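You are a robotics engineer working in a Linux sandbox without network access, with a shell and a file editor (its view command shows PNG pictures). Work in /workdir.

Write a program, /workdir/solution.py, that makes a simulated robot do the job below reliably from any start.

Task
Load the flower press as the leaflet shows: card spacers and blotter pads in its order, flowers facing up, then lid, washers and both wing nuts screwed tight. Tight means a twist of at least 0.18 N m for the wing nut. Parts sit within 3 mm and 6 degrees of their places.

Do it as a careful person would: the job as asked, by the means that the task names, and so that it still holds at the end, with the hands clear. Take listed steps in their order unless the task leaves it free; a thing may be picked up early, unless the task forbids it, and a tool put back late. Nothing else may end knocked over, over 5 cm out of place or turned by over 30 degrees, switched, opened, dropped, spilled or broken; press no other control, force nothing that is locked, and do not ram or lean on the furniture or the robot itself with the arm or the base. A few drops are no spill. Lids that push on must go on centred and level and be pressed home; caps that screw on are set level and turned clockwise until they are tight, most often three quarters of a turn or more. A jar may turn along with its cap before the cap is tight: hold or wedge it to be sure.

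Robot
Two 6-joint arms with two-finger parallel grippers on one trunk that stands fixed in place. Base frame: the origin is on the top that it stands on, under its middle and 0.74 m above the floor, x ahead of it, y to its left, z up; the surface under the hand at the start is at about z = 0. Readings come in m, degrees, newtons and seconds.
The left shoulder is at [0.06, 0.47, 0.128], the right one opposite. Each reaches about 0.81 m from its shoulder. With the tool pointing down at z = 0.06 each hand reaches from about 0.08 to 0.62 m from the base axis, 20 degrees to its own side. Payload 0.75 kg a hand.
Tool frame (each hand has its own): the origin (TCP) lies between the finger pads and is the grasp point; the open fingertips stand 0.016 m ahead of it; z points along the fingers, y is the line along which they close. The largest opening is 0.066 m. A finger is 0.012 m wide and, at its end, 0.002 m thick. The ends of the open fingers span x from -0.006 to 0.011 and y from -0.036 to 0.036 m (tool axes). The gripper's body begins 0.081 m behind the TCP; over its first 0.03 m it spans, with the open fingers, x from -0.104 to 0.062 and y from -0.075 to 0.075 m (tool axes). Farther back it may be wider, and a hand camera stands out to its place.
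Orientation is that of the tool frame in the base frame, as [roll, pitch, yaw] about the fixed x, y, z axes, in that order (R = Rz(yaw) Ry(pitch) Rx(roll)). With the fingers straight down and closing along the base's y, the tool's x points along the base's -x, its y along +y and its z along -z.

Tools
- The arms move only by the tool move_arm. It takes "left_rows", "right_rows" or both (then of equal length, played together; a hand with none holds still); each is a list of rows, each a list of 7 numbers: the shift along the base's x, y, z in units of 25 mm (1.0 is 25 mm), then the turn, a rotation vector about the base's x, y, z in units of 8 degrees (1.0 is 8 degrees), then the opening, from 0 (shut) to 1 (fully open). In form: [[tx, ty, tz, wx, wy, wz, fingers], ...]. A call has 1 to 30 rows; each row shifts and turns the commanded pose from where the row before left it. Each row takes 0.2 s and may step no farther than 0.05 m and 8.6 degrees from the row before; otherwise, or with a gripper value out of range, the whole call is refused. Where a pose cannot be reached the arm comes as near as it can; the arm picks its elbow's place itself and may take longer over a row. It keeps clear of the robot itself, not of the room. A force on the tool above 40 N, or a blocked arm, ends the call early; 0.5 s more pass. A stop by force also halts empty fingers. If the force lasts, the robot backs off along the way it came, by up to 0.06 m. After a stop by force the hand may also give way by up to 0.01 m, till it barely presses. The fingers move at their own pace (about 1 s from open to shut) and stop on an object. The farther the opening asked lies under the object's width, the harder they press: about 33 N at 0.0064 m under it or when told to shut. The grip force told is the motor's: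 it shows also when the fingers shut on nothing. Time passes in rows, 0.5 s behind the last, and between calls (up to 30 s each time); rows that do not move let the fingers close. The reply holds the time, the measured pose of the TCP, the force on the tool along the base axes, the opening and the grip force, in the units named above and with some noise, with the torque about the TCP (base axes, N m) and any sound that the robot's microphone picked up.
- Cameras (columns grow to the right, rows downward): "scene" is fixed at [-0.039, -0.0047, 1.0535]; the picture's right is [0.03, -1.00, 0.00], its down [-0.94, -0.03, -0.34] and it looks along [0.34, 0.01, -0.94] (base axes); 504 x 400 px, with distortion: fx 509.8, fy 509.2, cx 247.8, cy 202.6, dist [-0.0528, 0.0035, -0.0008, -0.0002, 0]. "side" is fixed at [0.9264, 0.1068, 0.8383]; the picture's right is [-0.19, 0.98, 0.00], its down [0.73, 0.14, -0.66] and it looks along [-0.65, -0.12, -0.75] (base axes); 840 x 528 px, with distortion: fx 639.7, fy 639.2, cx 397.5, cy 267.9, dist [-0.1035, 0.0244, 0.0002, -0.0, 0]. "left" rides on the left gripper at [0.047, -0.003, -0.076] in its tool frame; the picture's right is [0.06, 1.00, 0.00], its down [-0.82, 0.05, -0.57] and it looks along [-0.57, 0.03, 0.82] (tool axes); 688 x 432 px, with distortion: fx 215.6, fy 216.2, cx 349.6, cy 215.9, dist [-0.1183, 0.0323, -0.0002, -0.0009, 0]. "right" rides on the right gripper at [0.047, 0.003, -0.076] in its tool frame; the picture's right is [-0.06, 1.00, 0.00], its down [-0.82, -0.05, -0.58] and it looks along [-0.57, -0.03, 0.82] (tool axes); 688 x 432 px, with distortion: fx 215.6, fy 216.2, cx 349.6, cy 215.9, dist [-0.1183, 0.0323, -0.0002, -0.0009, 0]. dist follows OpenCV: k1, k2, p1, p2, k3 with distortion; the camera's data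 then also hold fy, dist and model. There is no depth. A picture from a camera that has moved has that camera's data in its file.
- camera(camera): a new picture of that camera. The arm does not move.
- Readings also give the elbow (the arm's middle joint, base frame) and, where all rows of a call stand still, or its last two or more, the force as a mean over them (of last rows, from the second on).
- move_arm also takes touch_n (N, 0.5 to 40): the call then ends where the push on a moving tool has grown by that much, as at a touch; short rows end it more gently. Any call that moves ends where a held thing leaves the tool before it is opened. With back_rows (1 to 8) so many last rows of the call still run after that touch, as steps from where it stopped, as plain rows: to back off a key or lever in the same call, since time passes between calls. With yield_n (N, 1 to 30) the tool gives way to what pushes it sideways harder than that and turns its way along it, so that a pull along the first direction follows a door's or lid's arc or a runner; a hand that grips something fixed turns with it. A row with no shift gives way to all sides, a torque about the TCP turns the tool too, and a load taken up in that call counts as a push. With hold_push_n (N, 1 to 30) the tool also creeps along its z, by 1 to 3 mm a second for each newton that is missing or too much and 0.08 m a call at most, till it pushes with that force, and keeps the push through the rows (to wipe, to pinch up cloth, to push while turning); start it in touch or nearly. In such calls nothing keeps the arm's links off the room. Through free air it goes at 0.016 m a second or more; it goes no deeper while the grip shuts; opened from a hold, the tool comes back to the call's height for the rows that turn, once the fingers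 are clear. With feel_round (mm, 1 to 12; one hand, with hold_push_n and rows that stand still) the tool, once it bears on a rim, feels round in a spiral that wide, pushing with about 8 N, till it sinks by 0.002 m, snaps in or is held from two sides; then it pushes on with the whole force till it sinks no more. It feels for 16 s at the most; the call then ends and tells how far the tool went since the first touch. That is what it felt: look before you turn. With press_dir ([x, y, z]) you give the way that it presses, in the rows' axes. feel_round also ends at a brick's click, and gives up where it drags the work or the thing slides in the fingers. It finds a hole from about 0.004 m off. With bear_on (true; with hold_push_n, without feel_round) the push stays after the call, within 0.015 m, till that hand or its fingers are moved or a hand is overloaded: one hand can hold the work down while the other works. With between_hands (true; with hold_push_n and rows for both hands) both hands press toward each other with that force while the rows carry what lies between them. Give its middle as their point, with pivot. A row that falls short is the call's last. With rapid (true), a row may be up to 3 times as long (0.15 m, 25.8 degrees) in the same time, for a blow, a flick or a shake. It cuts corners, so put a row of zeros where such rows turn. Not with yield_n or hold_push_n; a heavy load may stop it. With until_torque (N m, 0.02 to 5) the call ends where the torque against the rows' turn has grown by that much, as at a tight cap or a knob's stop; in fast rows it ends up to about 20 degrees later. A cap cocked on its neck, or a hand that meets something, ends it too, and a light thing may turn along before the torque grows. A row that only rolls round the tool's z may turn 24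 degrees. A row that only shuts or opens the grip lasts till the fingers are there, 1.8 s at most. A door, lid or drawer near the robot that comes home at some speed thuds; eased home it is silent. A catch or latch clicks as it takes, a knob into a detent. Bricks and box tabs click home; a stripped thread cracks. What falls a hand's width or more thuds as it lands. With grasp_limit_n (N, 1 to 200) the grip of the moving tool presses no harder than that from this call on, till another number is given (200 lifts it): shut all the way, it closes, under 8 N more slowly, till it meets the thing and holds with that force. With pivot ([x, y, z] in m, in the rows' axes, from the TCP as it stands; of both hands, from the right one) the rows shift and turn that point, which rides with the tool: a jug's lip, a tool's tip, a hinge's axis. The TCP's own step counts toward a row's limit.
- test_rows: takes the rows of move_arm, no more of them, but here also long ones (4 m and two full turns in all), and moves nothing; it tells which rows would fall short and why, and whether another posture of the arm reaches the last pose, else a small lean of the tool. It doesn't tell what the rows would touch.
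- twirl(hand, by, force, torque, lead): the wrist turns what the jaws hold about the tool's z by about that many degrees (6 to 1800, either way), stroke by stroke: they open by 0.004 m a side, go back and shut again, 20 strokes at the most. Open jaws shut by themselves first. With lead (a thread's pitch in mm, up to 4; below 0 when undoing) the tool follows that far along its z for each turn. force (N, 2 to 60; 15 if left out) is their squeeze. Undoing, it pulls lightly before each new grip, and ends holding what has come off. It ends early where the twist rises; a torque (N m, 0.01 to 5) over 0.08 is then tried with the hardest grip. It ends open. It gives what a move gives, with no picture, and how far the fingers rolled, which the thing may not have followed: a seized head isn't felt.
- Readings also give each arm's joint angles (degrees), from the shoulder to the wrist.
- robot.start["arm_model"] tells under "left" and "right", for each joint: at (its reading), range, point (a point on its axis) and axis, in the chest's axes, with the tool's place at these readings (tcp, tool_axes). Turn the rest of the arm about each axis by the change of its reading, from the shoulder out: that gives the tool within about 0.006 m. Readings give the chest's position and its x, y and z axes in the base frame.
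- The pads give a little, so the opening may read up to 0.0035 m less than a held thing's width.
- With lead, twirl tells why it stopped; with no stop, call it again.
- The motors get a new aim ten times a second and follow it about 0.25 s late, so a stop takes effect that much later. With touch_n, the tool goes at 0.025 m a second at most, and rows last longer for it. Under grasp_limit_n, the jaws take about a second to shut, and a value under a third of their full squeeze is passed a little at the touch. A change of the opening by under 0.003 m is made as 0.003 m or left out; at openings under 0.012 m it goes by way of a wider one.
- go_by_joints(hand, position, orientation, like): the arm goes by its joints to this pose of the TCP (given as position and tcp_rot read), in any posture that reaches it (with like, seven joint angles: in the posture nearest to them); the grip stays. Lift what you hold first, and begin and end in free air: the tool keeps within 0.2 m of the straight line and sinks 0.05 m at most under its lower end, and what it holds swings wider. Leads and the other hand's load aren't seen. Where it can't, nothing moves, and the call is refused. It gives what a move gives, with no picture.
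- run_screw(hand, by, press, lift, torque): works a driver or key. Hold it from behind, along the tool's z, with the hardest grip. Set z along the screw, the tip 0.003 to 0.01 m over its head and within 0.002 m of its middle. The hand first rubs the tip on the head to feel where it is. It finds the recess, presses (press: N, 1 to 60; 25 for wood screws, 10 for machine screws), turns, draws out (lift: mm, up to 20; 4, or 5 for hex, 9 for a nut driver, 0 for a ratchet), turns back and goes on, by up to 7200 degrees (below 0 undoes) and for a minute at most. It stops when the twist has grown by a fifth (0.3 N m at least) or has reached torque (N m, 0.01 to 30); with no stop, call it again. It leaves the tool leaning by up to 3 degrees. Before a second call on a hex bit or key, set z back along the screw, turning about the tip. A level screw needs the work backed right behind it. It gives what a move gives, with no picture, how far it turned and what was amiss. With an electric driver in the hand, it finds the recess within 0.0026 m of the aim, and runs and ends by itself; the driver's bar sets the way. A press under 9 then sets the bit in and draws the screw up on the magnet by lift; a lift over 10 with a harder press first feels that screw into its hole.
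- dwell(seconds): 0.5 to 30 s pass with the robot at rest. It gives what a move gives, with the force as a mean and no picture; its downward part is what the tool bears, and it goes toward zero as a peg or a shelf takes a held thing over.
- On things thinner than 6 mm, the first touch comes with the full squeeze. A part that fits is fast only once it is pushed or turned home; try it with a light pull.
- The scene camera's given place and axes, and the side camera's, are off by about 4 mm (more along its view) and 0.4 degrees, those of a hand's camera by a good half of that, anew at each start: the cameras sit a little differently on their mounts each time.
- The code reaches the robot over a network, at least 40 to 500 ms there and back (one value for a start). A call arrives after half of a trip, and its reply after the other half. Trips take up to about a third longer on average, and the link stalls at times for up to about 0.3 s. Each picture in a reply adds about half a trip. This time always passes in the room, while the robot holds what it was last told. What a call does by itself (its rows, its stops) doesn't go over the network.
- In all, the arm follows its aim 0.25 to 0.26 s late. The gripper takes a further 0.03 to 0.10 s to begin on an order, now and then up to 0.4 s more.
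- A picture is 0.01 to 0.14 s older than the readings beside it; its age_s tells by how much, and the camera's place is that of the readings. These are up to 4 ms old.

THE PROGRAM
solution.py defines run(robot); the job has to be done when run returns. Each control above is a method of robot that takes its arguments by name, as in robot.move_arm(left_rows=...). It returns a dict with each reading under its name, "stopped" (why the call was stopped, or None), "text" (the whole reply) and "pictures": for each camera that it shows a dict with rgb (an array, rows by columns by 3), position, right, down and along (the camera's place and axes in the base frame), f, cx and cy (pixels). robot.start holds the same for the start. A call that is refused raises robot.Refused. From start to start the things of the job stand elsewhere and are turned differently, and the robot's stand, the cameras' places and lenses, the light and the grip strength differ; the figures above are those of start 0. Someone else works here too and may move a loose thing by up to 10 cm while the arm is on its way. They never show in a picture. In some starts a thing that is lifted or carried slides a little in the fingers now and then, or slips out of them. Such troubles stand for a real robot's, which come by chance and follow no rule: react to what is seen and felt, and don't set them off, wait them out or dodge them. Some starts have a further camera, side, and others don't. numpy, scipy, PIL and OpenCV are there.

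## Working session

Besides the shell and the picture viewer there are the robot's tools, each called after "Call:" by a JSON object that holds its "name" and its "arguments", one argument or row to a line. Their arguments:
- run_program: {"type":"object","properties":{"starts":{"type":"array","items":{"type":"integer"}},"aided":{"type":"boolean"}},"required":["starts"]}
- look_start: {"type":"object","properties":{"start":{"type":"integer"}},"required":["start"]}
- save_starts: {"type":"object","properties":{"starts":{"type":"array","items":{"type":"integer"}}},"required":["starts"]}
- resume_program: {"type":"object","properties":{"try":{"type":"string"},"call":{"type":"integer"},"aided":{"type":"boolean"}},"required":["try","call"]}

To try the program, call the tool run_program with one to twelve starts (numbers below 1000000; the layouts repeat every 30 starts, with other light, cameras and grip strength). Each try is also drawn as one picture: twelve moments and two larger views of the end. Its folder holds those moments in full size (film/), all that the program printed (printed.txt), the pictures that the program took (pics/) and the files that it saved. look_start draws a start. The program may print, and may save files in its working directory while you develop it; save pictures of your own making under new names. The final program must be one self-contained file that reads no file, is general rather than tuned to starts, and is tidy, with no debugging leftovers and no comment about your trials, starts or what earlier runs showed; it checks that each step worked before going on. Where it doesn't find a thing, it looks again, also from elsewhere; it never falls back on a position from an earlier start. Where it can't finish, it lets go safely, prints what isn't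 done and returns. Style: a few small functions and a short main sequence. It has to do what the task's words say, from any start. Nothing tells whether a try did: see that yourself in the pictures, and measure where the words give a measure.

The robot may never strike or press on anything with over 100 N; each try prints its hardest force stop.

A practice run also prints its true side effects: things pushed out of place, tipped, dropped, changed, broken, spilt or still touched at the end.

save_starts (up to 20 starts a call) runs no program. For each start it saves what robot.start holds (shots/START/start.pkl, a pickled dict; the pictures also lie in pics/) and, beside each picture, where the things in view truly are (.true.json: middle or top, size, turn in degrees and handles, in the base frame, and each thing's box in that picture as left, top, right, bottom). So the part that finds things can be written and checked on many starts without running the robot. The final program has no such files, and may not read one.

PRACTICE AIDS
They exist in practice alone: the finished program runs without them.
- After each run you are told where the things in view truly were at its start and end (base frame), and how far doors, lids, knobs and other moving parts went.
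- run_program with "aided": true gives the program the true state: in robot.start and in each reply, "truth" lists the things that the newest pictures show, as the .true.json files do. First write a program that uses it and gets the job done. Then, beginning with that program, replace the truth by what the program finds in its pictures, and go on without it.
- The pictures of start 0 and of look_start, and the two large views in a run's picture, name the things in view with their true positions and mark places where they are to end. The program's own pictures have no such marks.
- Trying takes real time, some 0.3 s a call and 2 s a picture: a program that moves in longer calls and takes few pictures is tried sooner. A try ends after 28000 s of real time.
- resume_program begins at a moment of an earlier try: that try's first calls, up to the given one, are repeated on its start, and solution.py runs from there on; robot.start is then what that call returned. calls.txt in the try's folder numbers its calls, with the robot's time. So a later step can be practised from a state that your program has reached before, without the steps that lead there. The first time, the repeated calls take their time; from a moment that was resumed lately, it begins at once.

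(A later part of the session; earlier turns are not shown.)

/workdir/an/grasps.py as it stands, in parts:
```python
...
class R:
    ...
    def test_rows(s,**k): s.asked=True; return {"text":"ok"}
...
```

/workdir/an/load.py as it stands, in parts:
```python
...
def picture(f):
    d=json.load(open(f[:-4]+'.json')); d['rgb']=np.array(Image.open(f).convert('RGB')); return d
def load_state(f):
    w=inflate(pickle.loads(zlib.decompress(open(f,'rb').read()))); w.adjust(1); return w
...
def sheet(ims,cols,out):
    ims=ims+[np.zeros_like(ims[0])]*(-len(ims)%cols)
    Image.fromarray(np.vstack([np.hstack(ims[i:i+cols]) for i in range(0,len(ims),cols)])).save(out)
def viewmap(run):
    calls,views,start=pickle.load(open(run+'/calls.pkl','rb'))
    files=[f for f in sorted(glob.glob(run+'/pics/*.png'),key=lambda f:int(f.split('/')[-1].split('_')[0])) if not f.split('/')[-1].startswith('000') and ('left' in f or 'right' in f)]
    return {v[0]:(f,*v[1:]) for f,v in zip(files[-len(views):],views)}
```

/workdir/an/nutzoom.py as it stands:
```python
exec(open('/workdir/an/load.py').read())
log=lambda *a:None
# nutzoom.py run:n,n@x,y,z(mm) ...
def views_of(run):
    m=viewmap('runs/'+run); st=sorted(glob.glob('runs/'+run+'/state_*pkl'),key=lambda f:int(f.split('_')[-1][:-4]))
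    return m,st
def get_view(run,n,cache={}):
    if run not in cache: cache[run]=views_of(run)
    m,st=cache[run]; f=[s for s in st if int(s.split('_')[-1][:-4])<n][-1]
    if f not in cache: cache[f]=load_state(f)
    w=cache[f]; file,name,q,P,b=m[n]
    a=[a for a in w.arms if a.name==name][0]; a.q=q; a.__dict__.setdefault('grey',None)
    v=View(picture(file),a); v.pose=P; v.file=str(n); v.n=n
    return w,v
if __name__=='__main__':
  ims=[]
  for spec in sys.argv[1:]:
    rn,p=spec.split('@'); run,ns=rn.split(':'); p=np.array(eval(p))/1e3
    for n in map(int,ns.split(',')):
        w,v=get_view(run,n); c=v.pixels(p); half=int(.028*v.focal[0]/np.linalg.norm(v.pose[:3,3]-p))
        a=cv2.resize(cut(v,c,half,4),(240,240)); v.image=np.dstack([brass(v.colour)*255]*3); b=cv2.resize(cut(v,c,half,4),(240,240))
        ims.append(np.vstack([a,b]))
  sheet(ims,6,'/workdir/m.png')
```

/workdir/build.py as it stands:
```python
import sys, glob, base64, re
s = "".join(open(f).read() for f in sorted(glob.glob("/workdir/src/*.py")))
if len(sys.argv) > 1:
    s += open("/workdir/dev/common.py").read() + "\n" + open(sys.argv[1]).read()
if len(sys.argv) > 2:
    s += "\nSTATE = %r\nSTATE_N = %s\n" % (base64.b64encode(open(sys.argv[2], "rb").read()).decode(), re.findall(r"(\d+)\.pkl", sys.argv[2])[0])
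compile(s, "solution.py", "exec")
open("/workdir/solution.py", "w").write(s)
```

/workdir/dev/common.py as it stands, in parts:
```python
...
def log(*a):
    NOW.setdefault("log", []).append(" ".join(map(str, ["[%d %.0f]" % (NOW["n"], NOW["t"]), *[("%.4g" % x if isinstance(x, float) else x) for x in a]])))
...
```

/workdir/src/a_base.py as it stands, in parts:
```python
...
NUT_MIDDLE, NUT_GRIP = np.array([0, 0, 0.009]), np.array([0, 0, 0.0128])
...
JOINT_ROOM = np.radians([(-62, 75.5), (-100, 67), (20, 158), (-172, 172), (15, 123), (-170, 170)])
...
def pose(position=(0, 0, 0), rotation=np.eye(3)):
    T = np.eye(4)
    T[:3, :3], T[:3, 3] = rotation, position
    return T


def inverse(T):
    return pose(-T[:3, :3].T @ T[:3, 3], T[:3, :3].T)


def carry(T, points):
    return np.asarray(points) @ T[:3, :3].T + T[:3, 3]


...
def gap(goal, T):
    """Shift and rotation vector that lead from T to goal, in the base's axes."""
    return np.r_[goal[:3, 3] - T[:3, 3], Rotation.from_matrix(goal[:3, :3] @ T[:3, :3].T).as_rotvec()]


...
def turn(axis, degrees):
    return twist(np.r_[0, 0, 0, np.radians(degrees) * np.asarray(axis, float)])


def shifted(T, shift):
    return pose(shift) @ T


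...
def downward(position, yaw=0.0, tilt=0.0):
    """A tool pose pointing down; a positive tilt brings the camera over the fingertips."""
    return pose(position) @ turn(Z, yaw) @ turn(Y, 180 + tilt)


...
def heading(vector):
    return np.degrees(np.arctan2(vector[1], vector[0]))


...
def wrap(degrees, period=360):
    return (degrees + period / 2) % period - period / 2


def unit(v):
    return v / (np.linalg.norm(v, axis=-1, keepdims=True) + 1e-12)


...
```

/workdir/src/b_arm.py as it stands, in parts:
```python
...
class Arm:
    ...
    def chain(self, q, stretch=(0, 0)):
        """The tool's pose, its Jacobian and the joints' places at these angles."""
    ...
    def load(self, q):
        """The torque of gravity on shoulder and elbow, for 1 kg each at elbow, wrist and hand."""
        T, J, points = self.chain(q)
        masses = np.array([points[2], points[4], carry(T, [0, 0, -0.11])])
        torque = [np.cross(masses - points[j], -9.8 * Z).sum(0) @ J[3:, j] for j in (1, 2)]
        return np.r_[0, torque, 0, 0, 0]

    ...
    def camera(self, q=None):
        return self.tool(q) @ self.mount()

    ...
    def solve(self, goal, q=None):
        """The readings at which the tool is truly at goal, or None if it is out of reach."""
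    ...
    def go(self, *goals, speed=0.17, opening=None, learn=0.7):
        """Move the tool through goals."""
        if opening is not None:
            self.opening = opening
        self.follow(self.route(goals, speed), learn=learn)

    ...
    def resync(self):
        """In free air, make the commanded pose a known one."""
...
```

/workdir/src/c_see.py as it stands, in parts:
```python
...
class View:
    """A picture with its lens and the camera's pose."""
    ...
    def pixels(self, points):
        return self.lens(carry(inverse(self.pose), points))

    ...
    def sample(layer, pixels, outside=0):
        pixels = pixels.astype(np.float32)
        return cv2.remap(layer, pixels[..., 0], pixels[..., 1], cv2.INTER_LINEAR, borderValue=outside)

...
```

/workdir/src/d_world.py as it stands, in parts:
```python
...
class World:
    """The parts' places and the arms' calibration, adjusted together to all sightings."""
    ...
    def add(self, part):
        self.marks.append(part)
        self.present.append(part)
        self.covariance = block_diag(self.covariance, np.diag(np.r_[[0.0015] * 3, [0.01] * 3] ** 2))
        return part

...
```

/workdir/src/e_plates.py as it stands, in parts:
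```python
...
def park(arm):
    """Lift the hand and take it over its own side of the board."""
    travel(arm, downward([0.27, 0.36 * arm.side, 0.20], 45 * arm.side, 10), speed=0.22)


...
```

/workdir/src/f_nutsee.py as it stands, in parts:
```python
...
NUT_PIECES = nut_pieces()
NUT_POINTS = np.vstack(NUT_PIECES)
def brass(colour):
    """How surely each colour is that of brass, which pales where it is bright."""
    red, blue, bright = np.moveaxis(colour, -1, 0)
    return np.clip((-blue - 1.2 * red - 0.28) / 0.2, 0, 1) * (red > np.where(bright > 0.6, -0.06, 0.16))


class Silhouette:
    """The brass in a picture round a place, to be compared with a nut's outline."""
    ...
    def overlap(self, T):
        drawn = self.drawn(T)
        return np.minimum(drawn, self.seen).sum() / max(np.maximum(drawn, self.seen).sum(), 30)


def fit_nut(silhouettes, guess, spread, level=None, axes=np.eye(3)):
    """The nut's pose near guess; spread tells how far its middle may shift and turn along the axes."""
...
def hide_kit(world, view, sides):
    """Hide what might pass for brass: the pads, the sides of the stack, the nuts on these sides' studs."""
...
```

View /workdir/m.png

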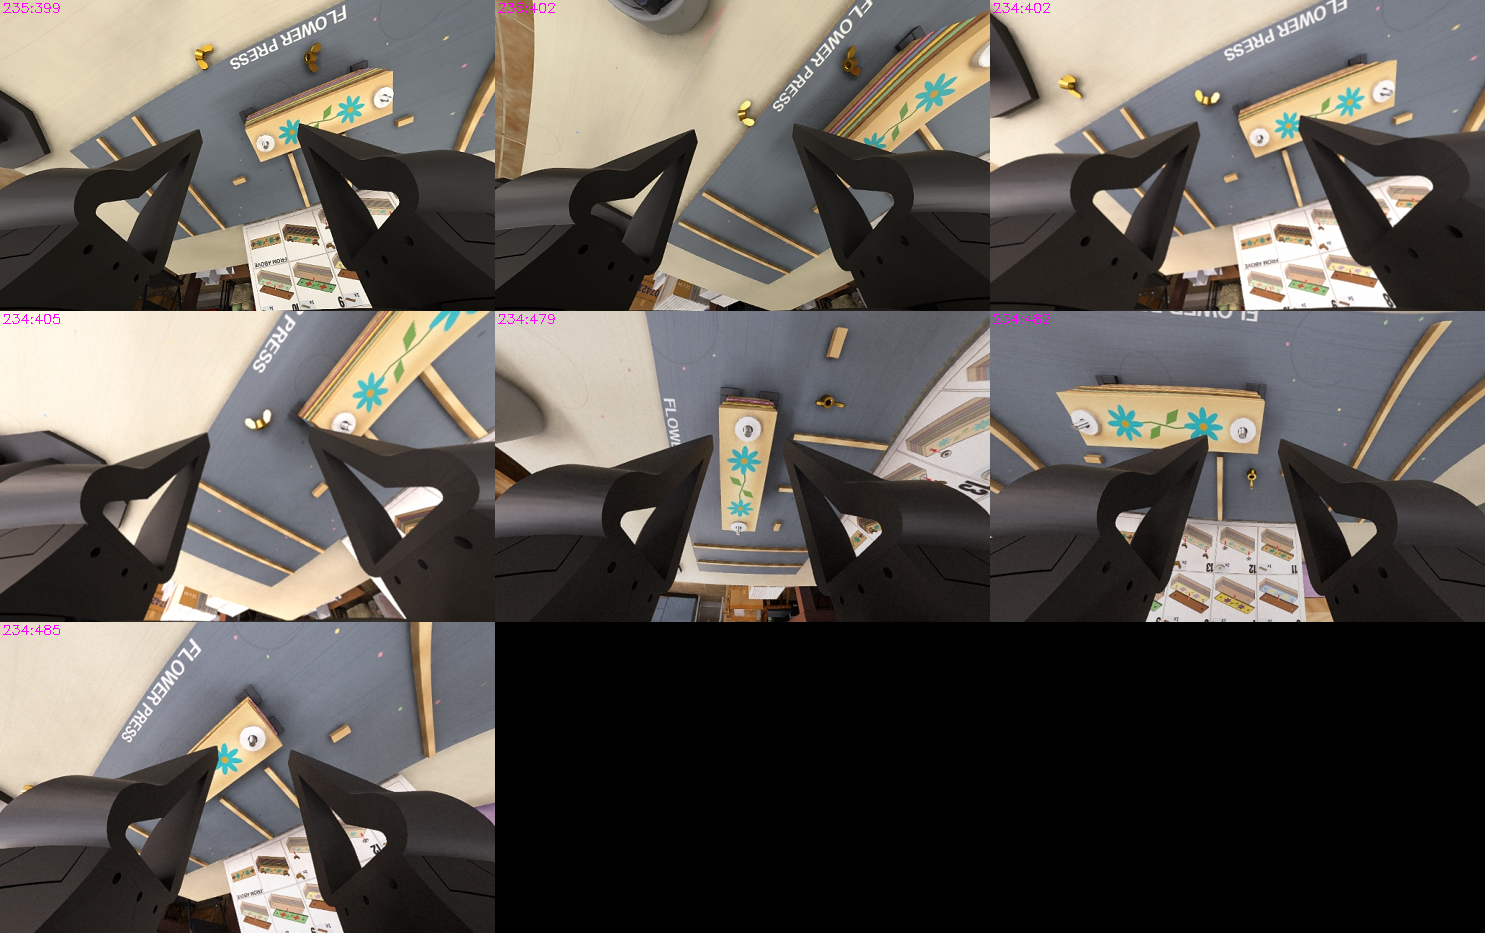

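```bash
cd /workdir; cat > an/pecks.py <<'E'
import sys,glob,re
for f in sorted(sum([glob.glob(f'/workdir/runs/{p}*/log.txt') for p in sys.argv[1:]],[])):
    L=open(f).read().splitlines(); on=False; cur=[]; hv=0
    for l in L:
        if 'STEP fasten' in l: on=True
        if not on: continue
        if '] hover' in l: hv+=1; last=l
        if '] peck' in l: cur.append(re.sub(r'\s+',' ',l.split('peck')[1]).replace('[ ','['))
        if ('on stud' in l or 'SETBACK' in l) and cur:
            print(f.split('/')[-2][4:],hv,re.sub(r'\s+',' ',last.split('hover')[1]),len(cur),cur[0].split(']')[0] if len(cur)>1 else '',cur[-1],'=>',re.sub(r'\s+',' ',l.split('] ',1)[1])[8:30]); cur=[]; hv=0
E
python3 an/pecks.py 021 026
```

```text
start10 4  [-0.05 -0.3 -2.38] 12  [-0.14 -0.2 0.58  [-0.01 0.54 1.11] [-1.2 0. 10.5] => [ 0.77 0.11 -3.21] 60.
start10 2  [-0.52 0.05 -2.7 ] 1   [-0.1 -0.1 2.91] [-0.6 -0.3 7.1] => [ 1.19 0.2 -3.57] 172.
start11 2  [ 0.01 -0.15 -3.76] 1   [-0.42 -0.25 2.73] [-0.6 -0.4 7.7] => [ 0.22 0.58 -3.59] -3.
start11 2  [-0.08 0.48 -2.95] 1   [0.22 -0.03 3.43] [0.3 -0.6 1.5] => [ 0.09 -0.26 -4.08] 63
start14 1  [-0.29 -0.61 -4.18] 3  [-1.57 -2.28 -0.71  [-0.31 0.81 2.79] [0.6 0.1 4.9] => [ 0.86 0.12 -3.45] 4.0
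start14 3  [ 0.24 0.54 -1.51] 1   [0. 0.11 3.07] [-1.1 0.9 6.3] => [ 0.65 0.48 -3.86] 62.
start17 4  [ 0.14 -0.58 -2.52] 1   [0.5 -0.62 3.69] [0.5 -0.2 5.5] => [ 1.31 0.37 -3.7 ] 55.
start17 2  [-0.62 -0.02 -3.71] 1   [-0.15 0.31 3.01] [-1.7 -0.3 7.3] => [ 0.55 1.31 -4.46] -1.
start21 2  [ 0.11 -0.43 -2.77] 1   [0.92 0.09 2.77] [-0.1 -0.9 8. ] => [-0.62 0.71 -3.21] -3.
start21 3  [-0.16 0.19 -3.48] 1   [-0.05 -0.07 3.61] [-0.2 -0.8 6.7] => [ 0.61 -0.65 -3.55] 63
start27 3  [ 0.2 -0.3 -2.81] 1   [-0.36 0.51 2.7 ] [-0.8 -1. 5.1] => [ 0.78 -0.15 -3.74] 0.
start27 2  [ 0.1 0.33 -3.6 ] 1   [0.11 0.65 2.9 ] [-0.7 1.2 8. ] => [ 0.45 -1.16 -3.57] 59
start3 2  [ 0.1 -0.13 -3.19] 1   [-0.18 0.41 2.56] [-2.4 -1.1 7. ] => [ 0.44 0.47 -3.76] 171
start3 3  [-0.08 0.16 -4.49] 2  [-0.44 1.16 -0.2   [0.85 -0.08 3.34] [-2.1 0.5 6.2] => [-0.29 -0.14 -3.88] 61
start4 2  [-0.2 0.67 -4.19] 1   [0.59 0.4 3.57] [-0.1 -0.7 6.4] => [ 0.16 -0.46 -3.15] 62
start4 2  [-0.53 -0.03 -3.19] 4  [-0.86 -0.59 -0.6   [-0.44 1.67 2.99] [-0.4 -1.4 6.8] => [ 1.05 -1.07 -3.84] 17
start5 2  [ 0.36 0.5 -3.75] 1   [0.38 -0.14 3.41] [-1.9 0.3 6. ] => [-0.13 0.46 -3.51] 61.
start5 3  [ 0.01 0.14 -3.02] 1   [0.89 0.58 3.25] [-0.7 -0.6 10.2] => [ 0.25 -0.35 -4.36] 17
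start9 1  [ 0.22 0.08 -2.94] 1   [0.72 -0.43 3.4 ] [-0.9 0.2 1.9] => [-0.14 0.31 -4.28] 61.
start9 2  [-0.61 -0.17 -2.77] 2  [-1.67 -0.23 -0.01  [0.24 0.22 3.37] [-1.3 -0.6 7. ] => [ 0.05 0.76 -2.98] -7.
start210 3  [-0.51 0.19 -3.3 ] 1   [0.45 -0.11 2.68] [-0.4 -1.5 7.2] => [-1.04 0.74 -3.55] -3.
start210 2  [-0.16 -0.07 -2.88] 3  [-0.8 0.79 0.74  [0.79 -0.71 3.95] [0. 0.6 6.1] => [ 0.39 -0.3 -4.61] 63.
start212 3  [-0.55 0.03 -3.26] 2  [-0.83 0.23 -0.07  [0.62 1.09 3.39] [-1.5 1.3 4.7] => [-0.11 -1.56 -4.13] 60
start216 5  [ 0.73 0.92 -3.95] 1   [0.84 -0.6 3.87] [-0.7 0.6 4.7] => [-0.16 -0.26 -3.89] 59
start216 5  [ 0.11 0.6 -2.75] 1   [-0.28 -0.25 2.94] [-0.3 0.8 9.9] => [ 0.41 1.12 -3.69] -7.
start217 5  [ 0.9 -0.34 -2.45] 1   [-0.9 -0.12 2.03] [0.2 0.4 5.5] => [-0.2 0.13 -3.73] 0.16
start217 2  [-0.52 0.25 -3.57] 1   [-0.36 0.13 3.25] [-0.3 1.1 8.6] => [ 1.09 0.09 -4.81] 67.
start230 4  [-0.17 0.57 -1.28] 1   [-0.13 0.03 2.61] [-0.4 0.4 3.9] => [ 0.33 1.02 -3.47] -0.
start230 2  [ 0.53 0.35 -3.37] 3  [0.11 1.24 0.57  [0.22 -0.27 3.24] [-0.2 0.1 4.6] => [ 0.67 0.94 -3.87] 67.
start232 3  [ 0.01 0.46 -3.95] 1   [0.09 -0.31 3.97] [0.1 -0.7 2.9] => [ 0.7 -0.43 -3.35] 60.
start232 5  [-0.02 -0.11 -3.2 ] 1   [-0.66 -0.18 2.03] [-1.6 0.5 5.9] => [ 0.56 0.59 -4.34] 172
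start234 5  [ 0.12 1.02 -5.03] 1   [0.77 1.93 2.16] [0.9 -2.4 7.6] => [ -2.55 -1.76 -15.28] 
start234 5  [-0.99 0.25 -4.15] 1   [-0.37 -0.41 3.42] [0.4 0.1 7.9] => [ 0.8 -0.51 -3.3 ] 61.
start234 1  [-0.08 -0.57 -3.66] 4  [-2.11 -1.73 0.52  [-0.24 0.71 2.08] [-1.6 -1.4 6.4] => [ 0.1 -0.18 -4.11] 172
start8 2  [-0.21 -0.27 -1.34] 1   [-0.1 -0.03 2.66] [-0.4 -0.3 6.2] => [ 1.28 0.15 -3.83] 60.
start8 5  [-0.35 0.57 -3.2 ] 1   [0.07 0.1 3.29] [0. -0.1 6.2] => [ 0.6 -0.08 -3.51] 172
```

```bash
cd /workdir; cat > an/nutdata.py <<'E'
# builds an/nutdata.pkl: per run, the natural nuts' poses in the map and the views that show them
__name__='x'
exec(open('/workdir/an/nutzoom.py').read())
def from_truth(t,off,edge):
    c=np.array(t['centre'])+off; out=[]
    for roll in ([0] if t['tilt'] in (115,0) else [15,-15] if t['tilt']==98 else [0,25,-25,35,-35]):
        T=turn(Z,t['yaw'])@turn(X,t['tilt'])@turn(Z,roll); T=turn(Z,t['yaw']-heading(T[:3,0]))@T
        out.append(shifted(T,c-carry(T,NUT_MIDDLE)))
    return out
data=[]
for run in sorted(glob.glob('runs/021_*')+glob.glob('runs/026_*')):
    st=glob.glob(run+'/state_nut_order*')
    if not st: continue
    w=load_state(st[0]); calls,views,start=pickle.load(open(run+'/calls.pkl','rb')); m=viewmap(run)
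    for a in w.arms: a.grey=None; a.grey=View(picture(run+f'/pics/000_{a.name}.png'),type('A',(),dict(q=None,grey=None,camera=lambda s,a=a:a.nominal_mount*0+a.home@a.nominal_mount))()).board
    n0=int(st[0].split('_')[-1][:-4])
    base=[t for t in start['truth'] if t['name']=='press base'][0]['centre']; off=np.r_[w.studs.pose[:2,3]-base[:2],0]
    for t in [t for t in start['truth'] if t['name']=='wing nut']:
        last=len(calls)
        for i,c in enumerate(calls):
            tr=[x for x in c[2].get('truth') or [] if x['name']=='wing nut']
            if len(tr)==2 and not any(np.allclose(x['centre'],t['centre'],atol=.0011) and abs(wrap(x['yaw']-t['yaw']))<3 for x in tr): last=i-4; break
        p=np.array(t['centre'])+off; vs=[]; seen=[]
        for n,(f,name,q,P,b) in m.items():
            if not n0-25<n<last: continue
            a=[a for a in w.arms if a.name==name][0]; a.q=q; C=a.camera(q) if n<=n0 else P; d=p-C[:3,3]
            if np.linalg.norm(d)>.3 or unit(d)[2]>-.6 or any(np.abs(gap(C,o)).max()<.01 for o in seen): continue
            v=View(picture(f),a); v.pose=C; px=v.pixels(carry(from_truth(t,off,0)[0],NUT_POINTS)); hide_kit(w,v,[])
            if v.sample(v.hidden,px[None],1).any() or (inverse(C)@np.r_[p,1])[2]<.03: continue
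            vs.append((n,f,name,q,C,v)); seen.append(C)
        if len(vs)<2: print(run,'few',len(vs)); continue
        S=[Silhouette(v[5],p) for v in vs]
        T,fit=max((fit_nut(S,G,np.r_[.003,.003,.0005,.03,.03,.05]) for G in from_truth(t,off,0)),key=lambda x:x[1])
        print(run[5:],t['tilt'],'roll %.0f'%np.degrees(np.arcsin(T[2,0])),((carry(T,NUT_MIDDLE)-p)*1e3).round(1),' '.join('%d:%.2f'%(v[0],s.overlap(T)) for v,s in zip(vs,S)),flush=True)
        data.append(dict(run=run,state=st[0],T=T,truth=t,grey={a.name:a.grey for a in w.arms},views=[v[:5] for v in vs]))
pickle.dump(data,open('an/nutdata.pkl','wb'))
E
time python3 an/nutdata.py 2>&1 | cut -c1-150
```

```text
021_start10 115 roll 0 [-0.6  1.6 -0.7] 397:0.85 401:0.86 404:0.91 407:0.93
021_start10 98 roll 15 [-1.3  0.8 -0.6] 548:0.81 553:0.90
021_start11 98 roll -8 [-0.5 -0.6  0.9] 380:0.80 390:0.83 393:0.87
021_start11 98 roll -2 [-1.4 -0.3 -0.3] 368:0.29 371:0.32 380:0.28 393:0.88 403:0.81 416:0.35 433:0.78 493:0.80 496:0.89
021_start14 115 roll -0 [-1.4  0.4  0.2] 409:0.93 424:0.86 427:0.89 431:0.89 435:0.86 439:0.90
021_start14 115 roll -9 [0.9 1.1 2. ] 466:0.00 469:0.00 477:0.00 543:0.84
021_start17 98 roll -4 [ 0.5 -0.1  0.1] 452:0.86 466:0.88 469:0.55 479:0.81 482:0.89
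021_start17 98 roll 10 [-0.2  0.7 -0. ] 473:0.29 476:0.88 687:0.78 690:0.90
021_start21 78 roll -31 [-1.6 -0.2 -0.4] 412:0.89 415:0.87 425:0.88 428:0.82 431:0.88 439:0.87 442:0.87 445:0.91 448:0.91 456:0.83 473:0.93 476:0.90 4
021_start21 115 roll -4 [-0.2 -0.1 -0.6] 425:0.73 431:0.78 439:0.75 442:0.78 456:0.73 484:0.77 505:0.86 515:0.81 518:0.89
021_start27 98 roll -15 [-2.1 -0.8 -0.2] 386:0.90 499:0.83 504:0.90
021_start27 98 roll -15 [ 1.1  1.2 -0.4] 393:0.87 396:0.92
021_start3 115 roll 1 [-0.1 -0.   0.2] 396:0.84 421:0.88 424:0.87 427:0.88 430:0.88 439:0.24 454:0.72 457:0.75 467:0.87 470:0.82 478:0.87 521:0.88 529
021_start3 98 roll 2 [-0.4 -0.3  0.2] 396:0.94 406:0.88 421:0.84 424:0.88 427:0.90 430:0.94
021_start4 115 roll -1 [ 1.5 -1.2 -0.4] 570:0.83 574:0.88
021_start4 98 roll -13 [-0.6 -2.1 -0.5] 396:0.83 399:0.80 409:0.76 412:0.82 415:0.89 418:0.92
021_start5 115 roll 2 [-1.   0.7 -0.2] 414:0.83 417:0.81 426:0.78 429:0.83 436:0.86 440:0.90
021_start5 82 roll 27 [-1.2  0.4 -0. ] 436:0.77 475:0.86 478:0.91 582:0.89 585:0.92
021_start6 115 roll 4 [-1.5 -1.2 -1. ] 425:0.90 429:0.75 437:0.69 451:0.74 459:0.69
021_start6 115 roll 5 [-0.7 -0.7  0.8] 408:0.75 411:0.73 422:0.72 425:0.82 429:0.83 437:0.78 451:0.82 459:0.79
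021_start9 91 roll -21 [-1.5  0.8  0.1] 403:0.91 407:0.89
021_start9 115 roll 4 [-0.6  0.4  0.1] 396:0.90 403:0.84 420:0.89 433:0.87 436:0.88
026_start210 98 roll -15 [-1.3  0.4 -0.7] 366:0.70 393:0.84 401:0.90 411:0.85 527:0.79 530:0.86
026_start210 115 roll -14 [-3.6 -1.6  0.6] 376:0.46 379:0.46 389:0.47 393:0.43 397:0.42 401:0.42
026_start212 115 roll 4 [-1.4 -2.3 -1. ] 395:0.77 402:0.66 405:0.71 409:0.77
026_start212 98 roll 15 [-1.4 -3.  -0.8] 537:0.47 545:0.45 559:0.44
026_start216 115 roll 0 [-1.9  1.   0.5] 394:0.93 398:0.71 402:0.94 405:0.94 412:0.87 415:0.87 422:0.78 526:0.80 530:0.86
026_start216 115 roll 5 [-0.9  0.7  0.9] 379:0.78 382:0.74 391:0.75 394:0.83 398:0.82 402:0.84
026_start217 85 roll 23 [-0.9 -0.4 -0.5] 519:0.88 526:0.92 533:0.92
026_start217 98 roll -16 [ 0.3 -1.6  0.4] 399:0.55 407:0.86 411:0.83
026_start222 98 roll -6 [0.7 0.1 0.1] 388:0.87 400:0.88 449:0.86
026_start222 98 roll -16 [ 1.7 -0.9 -0.6] 371:0.70 374:0.73 385:0.61 392:0.34 400:0.25 406:0.23 449:0.15 472:0.29 480:0.17 486:0.25
026_start226 115 roll -1 [-2.6  1.3 -0.5] 432:0.85 448:0.83
026_start226 98 roll -12 [-0.8  1.  -2.6] 432:0.73 436:0.18 444:0.24 448:0.69 452:0.17 460:0.23 476:0.19 557:0.24
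026_start230 115 roll -0 [-1.2 -0.5 -0.2] 551:0.91 563:0.94 574:0.95
026_start230 115 roll 1 [ 2.3 -0.  -0.1] 434:0.77 437:0.76 445:0.80 449:0.83
026_start232 98 roll -6 [ 0.8  0.2 -0. ] 422:0.82 437:0.83 440:0.88 448:0.79 451:0.90
runs/026_start232 few 0
026_start234 115 roll 4 [-1.7  1.5  0.1] 395:0.60 402:0.53 405:0.40 413:0.36 419:0.42 422:0.88 425:0.89
026_start234 98 roll 14 [-2.9  1.  -0.7] 433:0.85 607:0.77 611:0.87
026_start235 115 roll 1 [-0.4  0.6 -1. ] 399:0.88 402:0.88 410:0.86 465:0.88
026_start235 84 roll -27 [-1.3 -0.3 -0.5] 382:0.74 399:0.92 402:0.79 410:0.66 465:0.67
026_start8 115 roll -5 [0.  0.3 0.6] 434:0.93 444:0.85 447:0.86 456:0.85 459:0.66 470:0.90 473:0.90
026_start8 98 roll -15 [ 0.8 -0.4  0.1] 579:0.90 583:0.94 587:0.94
real	2m30.575s
user	3m22.102s
sys	0m10.808s
```

```bash
cd /workdir; cat > an/nutset.py <<'E'
exec(open('/workdir/an/load.py').read())
log=lambda *a:None
import os
def nutset():
    worlds={}
    for d in pickle.load(open('/workdir/an/nutdata.pkl','rb')):
        if d['state'] not in worlds: worlds={d['state']:load_state(d['state'])}
        w=worlds[d['state']]; vs=[]
        for n,f,name,q,C in d['views']:
            a=[a for a in w.arms if a.name==name][0]; a.q=q; a.grey=d['grey'][name]
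            v=View(picture(f),a); v.pose=C; v.n=n; v.tag=d['run'].split('start')[1]+':%d'%n; hide_kit(w,v,[]); vs.append(v)
        yield d,w,vs
def tile(v,T,layer=None,size=120):
    p=carry(T,NUT_MIDDLE); c=v.pixels(p); half=.026*v.focal[0]/np.linalg.norm(v.pose[:3,3]-p); s=size/2/half
    M=np.array([[s,0,size/2-c[0]*s],[0,s,size/2-c[1]*s]])
    im=cv2.warpAffine((v.image if layer is None else layer).astype(np.uint8),M,(size,size),flags=cv2.INTER_LINEAR)
    if layer is not None:
        for piece in NUT_PIECES: cv2.polylines(im,[cv2.convexHull((np.c_[v.pixels(carry(T,piece)),np.ones(len(piece))]@M.T).astype(np.int32))],True,(255,0,0),1)
    cv2.putText(im,v.tag,(1,9),0,.33,(255,0,255)); return im
E
cat > /tmp/a.py <<'E'
exec(open('/workdir/an/nutset.py').read())
ims=[]
for d,w,vs in nutset():
    bad=sorted([(Silhouette(v,carry(d['T'],NUT_MIDDLE)).overlap(d['T']),i) for i,v in enumerate(vs)])[:2]
    for o,i in bad:
        if o<.7:
            v=vs[i]; ims.append(np.vstack([tile(v,d['T']),tile(v,d['T'],np.dstack([brass(v.colour)*255]*3))]))
sheet(ims,12,'/workdir/m.png')
E
python3 /tmp/a.py
```

```text
(no output)
```

View /workdir/m.png

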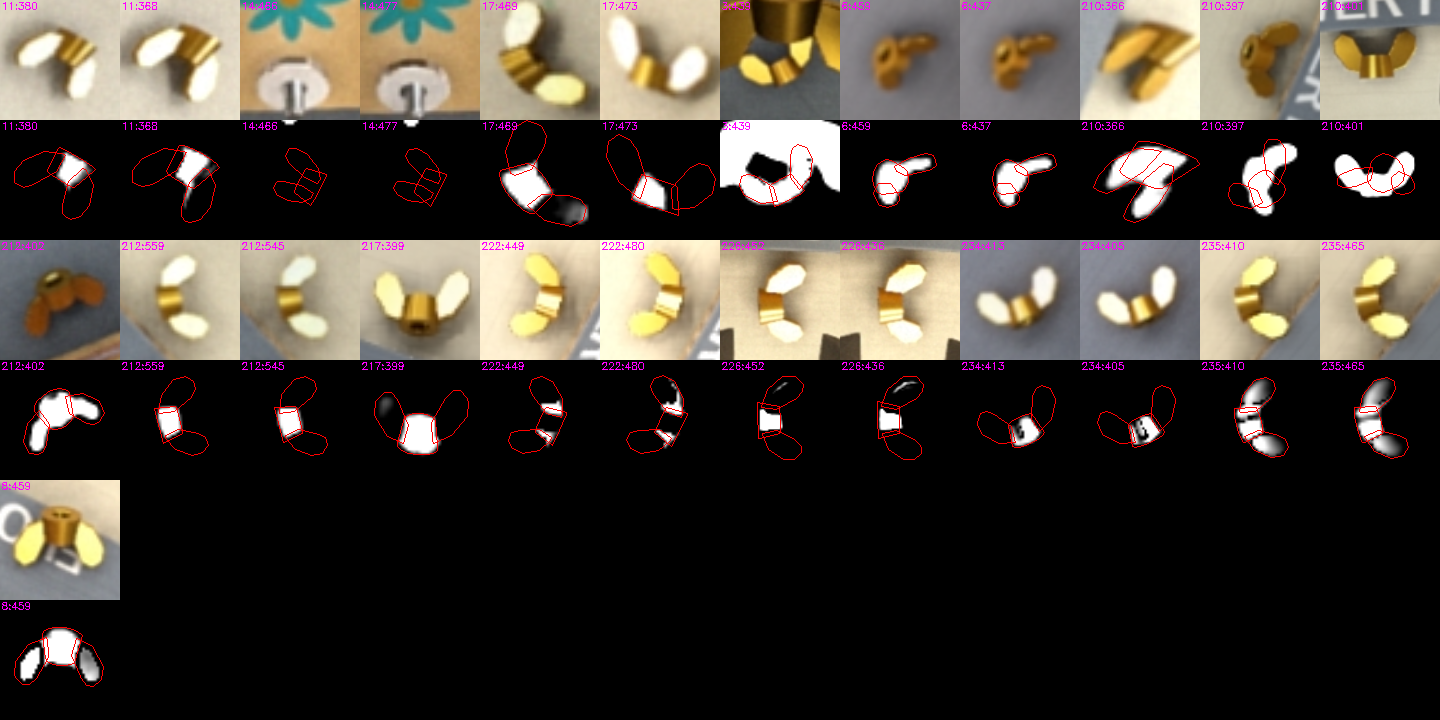

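```bash
cd /workdir; cat > /tmp/a.py <<'E'
exec(open('/workdir/an/nutset.py').read())
np.set_printoptions(precision=2)
for d,w,vs in nutset():
    T=d['T']; k=0
    if d['truth']['yaw']==-90 or d['run'].endswith('14'): continue
    for v in vs:
        for s in (1,-1):
            px=v.pixels(carry(T,[[s*x,0,z] for x,z in ((.012,.011),(.013,.014),(.010,.009))]))
            if v.sample(brass(v.colour),px[None]).mean()<.6 and k<2:
                c=v.pixels(carry(T,NUT_MIDDLE)); r=.025*v.focal[0]/np.linalg.norm(v.pose[:3,3]-T[:3,3])
                ring=c+r*np.c_[np.cos(np.arange(40)),np.sin(np.arange(40))]
                B=cv2.GaussianBlur(v.image,(0,0),.8)
                print(v.tag,'wing',v.sample(B,px[None])[0].mean(0).round(),v.sample(v.colour,px[None])[0].mean(0),'ring75',np.percentile(v.sample(B,ring[None])[0],75,axis=0).round(),'max',np.percentile(B.reshape(-1,3),99.9,axis=0).round(),'board',np.exp(v.board[2]).round()); k+=1; break
E
python3 /tmp/a.py
```

```text
11:380 wing [253. 253. 175.] [ 0.08 -0.46  0.71] ring75 [223. 206. 169.] max [255. 251. 248.] board 125.0
11:368 wing [254. 253. 245.] [ 0.08 -0.13  0.65] ring75 [226. 218. 197.] max [255. 253. 251.] board 134.0
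11:371 wing [252. 250. 231.] [ 0.08 -0.17  0.69] ring75 [220. 211. 192.] max [255. 249. 241.] board 126.0
17:469 wing [248. 246. 219.] [ 0.07 -0.15  0.94] ring75 [191. 179. 154.] max [227. 221. 211.] board 96.0
17:473 wing [254. 254. 252.] [ 0.05 -0.03  0.89] ring75 [226. 210. 178.] max [255. 250. 237.] board 105.0
212:537 wing [220. 225. 205.] [ 0.05 -0.16  0.77] ring75 [184. 175. 151.] max [227. 230. 225.] board 105.0
212:545 wing [240. 246. 230.] [ 0.05 -0.14  0.77] ring75 [200. 190. 165.] max [245. 248. 244.] board 115.0
217:399 wing [253. 250. 186.] [ 0.08 -0.37  0.91] ring75 [210. 199. 175.] max [236. 229. 221.] board 101.0
217:411 wing [242. 238. 159.] [ 0.09 -0.48  0.97] ring75 [179. 169. 149.] max [239. 214. 188.] board 91.0
222:371 wing [255. 233. 103.] [ 0.11 -0.84  0.6 ] ring75 [254. 249. 219.] max [255. 255. 254.] board 130.0
222:385 wing [255. 239. 102.] [ 0.09 -0.87  0.58] ring75 [254. 254. 230.] max [255. 255. 255.] board 135.0
226:436 wing [253. 252. 186.] [ 0.   -0.26  0.69] ring75 [251. 234. 193.] max [255. 255. 251.] board 127.0
226:444 wing [247. 222.  99.] [ 0.11 -0.76  0.54] ring75 [227. 211. 171.] max [251. 242. 230.] board 130.0
230:449 wing [255. 254. 173.] [-0.02 -0.38  0.78] ring75 [148. 143. 140.] max [255. 255. 233.] board 118.0
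234:395 wing [241. 240. 189.] [ 0.04 -0.33  0.7 ] ring75 [172. 158. 152.] max [242. 239. 238.] board 120.0
234:402 wing [255. 253. 208.] [ 0.04 -0.28  0.69] ring75 [128. 130. 142.] max [255. 255. 255.] board 128.0
235:382 wing [248. 247. 171.] [ 0.05 -0.4   0.81] ring75 [215. 202. 174.] max [240. 236. 226.] board 110.0
235:410 wing [255. 255. 170.] [ 0.05 -0.44  0.74] ring75 [228. 213. 183.] max [255. 255. 252.] board 122.0
```

```bash
cd /workdir; ls dev; grep -l test_rows dev/*
```

```text
common.py
full.py
full2.py
t1.py
t2.py
t3.py
t4.py
t5.py
t6.py
t7.py
t8.py
t9.py
t_pinch.py
dev/t6.py
```

```bash
cd /workdir; cat > dev/t_zone.py <<'E'
def main(robot):
    JOINT_ROOM[0] = np.radians([-120, 120])
    world = World(robot)
    for arm in world.arms: arm.resync()
    park(world.arms[0])
    arm = world.arms[1]
    arm.go(downward([0.3, -0.15, 0.13], 60))
    texts = set()
    for y in (-0.2, -0.12, -0.06, 0.0, 0.05):
        for yaw in (50, 140, 230, -40):
            line = ""
            for x in np.arange(0.18, 0.079, -0.01):
                T = downward([x, y, 0.02], yaw)
                q = arm.solve(T)
                if q is None: line += "  ---"; continue
                path = [arm.chain(p)[0] for p in np.linspace(arm.q, q, 25)[1:]]
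                steps = [gap(P, last) for last, P in zip([arm.command, *path], path)]
                rows = [np.r_[s[:3] / 0.025, np.degrees(s[3:]) / 8, 0.7].tolist() for s in steps]
                text = robot.test_rows(right_rows=rows)["text"]
                line += " %3.0f%s" % (np.degrees(q[0]), "x" if "short" in text else " ")
                if "short" in text and len(texts) < 3: texts.add(text)
            print(y, "%4d" % yaw, line)
    for t in texts: print(t[:500])
E
python3 build.py dev/t_zone.py
```

```text
(no output)
```

Call:
{"name": "run_program", "arguments": {
  "starts": [235],
  "aided": true
}}

```text
start 235: the program crashed; ended at 76 s after 224 calls; force stops 0; side effects: none; picture: runs/027_start235/film.png
truly, at the start (base frame, m): card spacer middle [0.292, 0.335, 0.022], turned -90.0 degrees; blotter pad middle [0.369, -0.245, 0.022], turned -90.0 degrees; card spacer middle [0.215, -0.245, 0.022], turned -90.0 degrees; blotter pad middle [0.215, 0.335, 0.022], turned -90.0 degrees; card spacer middle [0.446, 0.335, 0.022], turned -90.0 degrees; blotter pad middle [0.37, 0.045, 0.022], turned -90.0 degrees; card spacer middle [0.292, -0.245, 0.022], turned -90.0 degrees; blotter pad middle [0.369, 0.335, 0.022], turned -90.0 degrees; card spacer middle [0.446, -0.245, 0.022], turned -90.0 degrees; press lid middle [0.448, 0.045, 0.025], turned -90.0 degrees; nylon washer middle [0.36, 0.192, 0.022], turned -90.0 degrees; nylon washer middle [0.36, -0.102, 0.022], turned -90.0 degrees; wing nut middle [0.219, 0.071, 0.017], turned 155.0 degrees; wing nut middle [0.161, -0.059, 0.008], turned 140.0 degrees; press base middle [0.28, 0.045, 0.049], turned -90.0 degrees; flower press board middle [0.33, 0.045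, 0.01], turned -90.0 degrees
truly, at the end (base frame, m): card spacer middle [0.292, 0.335, 0.022], turned -90.0 degrees; blotter pad middle [0.369, -0.245, 0.022], turned -90.0 degrees; card spacer middle [0.215, -0.245, 0.022], turned -90.0 degrees; blotter pad middle [0.215, 0.335, 0.022], turned -90.0 degrees; card spacer middle [0.446, 0.335, 0.022], turned -90.0 degrees; blotter pad middle [0.37, 0.045, 0.022], turned -90.0 degrees; card spacer middle [0.292, -0.245, 0.022], turned -90.0 degrees; blotter pad middle [0.369, 0.335, 0.022], turned -90.0 degrees; card spacer middle [0.446, -0.245, 0.022], turned -90.0 degrees; press lid middle [0.448, 0.045, 0.025], turned -90.0 degrees; nylon washer middle [0.36, 0.192, 0.022], turned -90.0 degrees; nylon washer middle [0.36, -0.102, 0.022], turned -90.0 degrees; wing nut middle [0.219, 0.071, 0.017], turned 155.0 degrees; wing nut middle [0.161, -0.059, 0.008], turned 140.0 degrees; press base middle [0.28, 0.045, 0.049], turned -90.0 degrees; flower press board middle [0.33, 0.045, 0.01], turned -90.0 degrees
.2   50   66   68   70   72   74   75   78x  80x  82x  84x  86x
-0.2  140   66   68   70   72   74   76   78x  80x  82x  84x  86x
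-0.2  230   66   68   70   72   74   76   78x  80x  82x  84x  86x
-0.2  -40   66   68   70   72   74   75   78x  80x  82x  84x  86x
-0.12   50   71   73   74   76   77   79x  80x  82x  84x  85x  87x
-0.12  140   71   73   74   76   77   79x  80x  82x  84x  85x  87x
-0.12  230   71   73   74   76   77   79x  80x  82x  84x  85x  87x
-0.12  -40   71   73   74   76   77   79x  80x  82x  84x  85x  87x
-0.06   50   74   75   76   78x  79x  80x  82x  83x  84x  86x  87x
-0.06  140   74   75   76   78x  79x  80x  82x  83x  84x  86x  87x
-0.06  230   74   75   76   78x  79x  80x  82x  83x  84x  86x  87x
-0.06  -40   74   75   76   78x  79x  80x  82x  83x  84x  86x  87x
0.0   50   76   77   78x  79x  80x  82x  83x  84x  85x  86x  88x
0.0  140   76   77   78x  79x  80x  82x  83x  84x  85x  86x  88x
0.0  230   76   77   78x  79x  80x  82x  83x  84x  85x  86x  88x
0.0  -40   76   77   78x  79x  80x  82x  83x  84x  85x  86x  88x
0.05   50   77x  78x  79x  80x  81x  82x  83x  85x  86x  87x  88x
0.05  140   77x  78x  79x  80x  81x  82x  83x  85x  86x  87x  88x
0.05  230   77   78x  79x  80x  81x  82x  83x  85x  86x  87x  88x
0.05  -40   77   78x  79x  80x  81x  82x  83x  85x  86x  87x  88x
right hand would fall short: row 24 (row 24: the arm would meet the robot's body; short by 0.005 m and 0.0 degrees; no clear posture reaches the last pose from here; it does with the tool turned by [-11.0, 10.0, 0.0] degrees about the base axes)
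right hand would fall short: row 21, 22, 23, 24 (row 21: the arm would meet the robot's body; short by 0.01 m and 0.0 degrees; no clear posture reaches the last pose from here; it does with the tool turned by [-11.0, 10.0, 0.0] degrees about the base axes)
right hand would fall short: row 22, 23, 24 (row 22: the arm would meet the robot's body; short by 0.006 m and 0.0 degrees; no clear posture reaches the last pose from here; it does with the tool turned by [-11.0, 10.0, 0.0] degrees about the base axes)
Traceback (most recent call last):
  File "solution.py", line 2001, in run
    open("log.txt", "w").write("\n".join(NOW["log"]) + "\n")
                                         ~~~^^^^^^^
KeyError: 'log'
```

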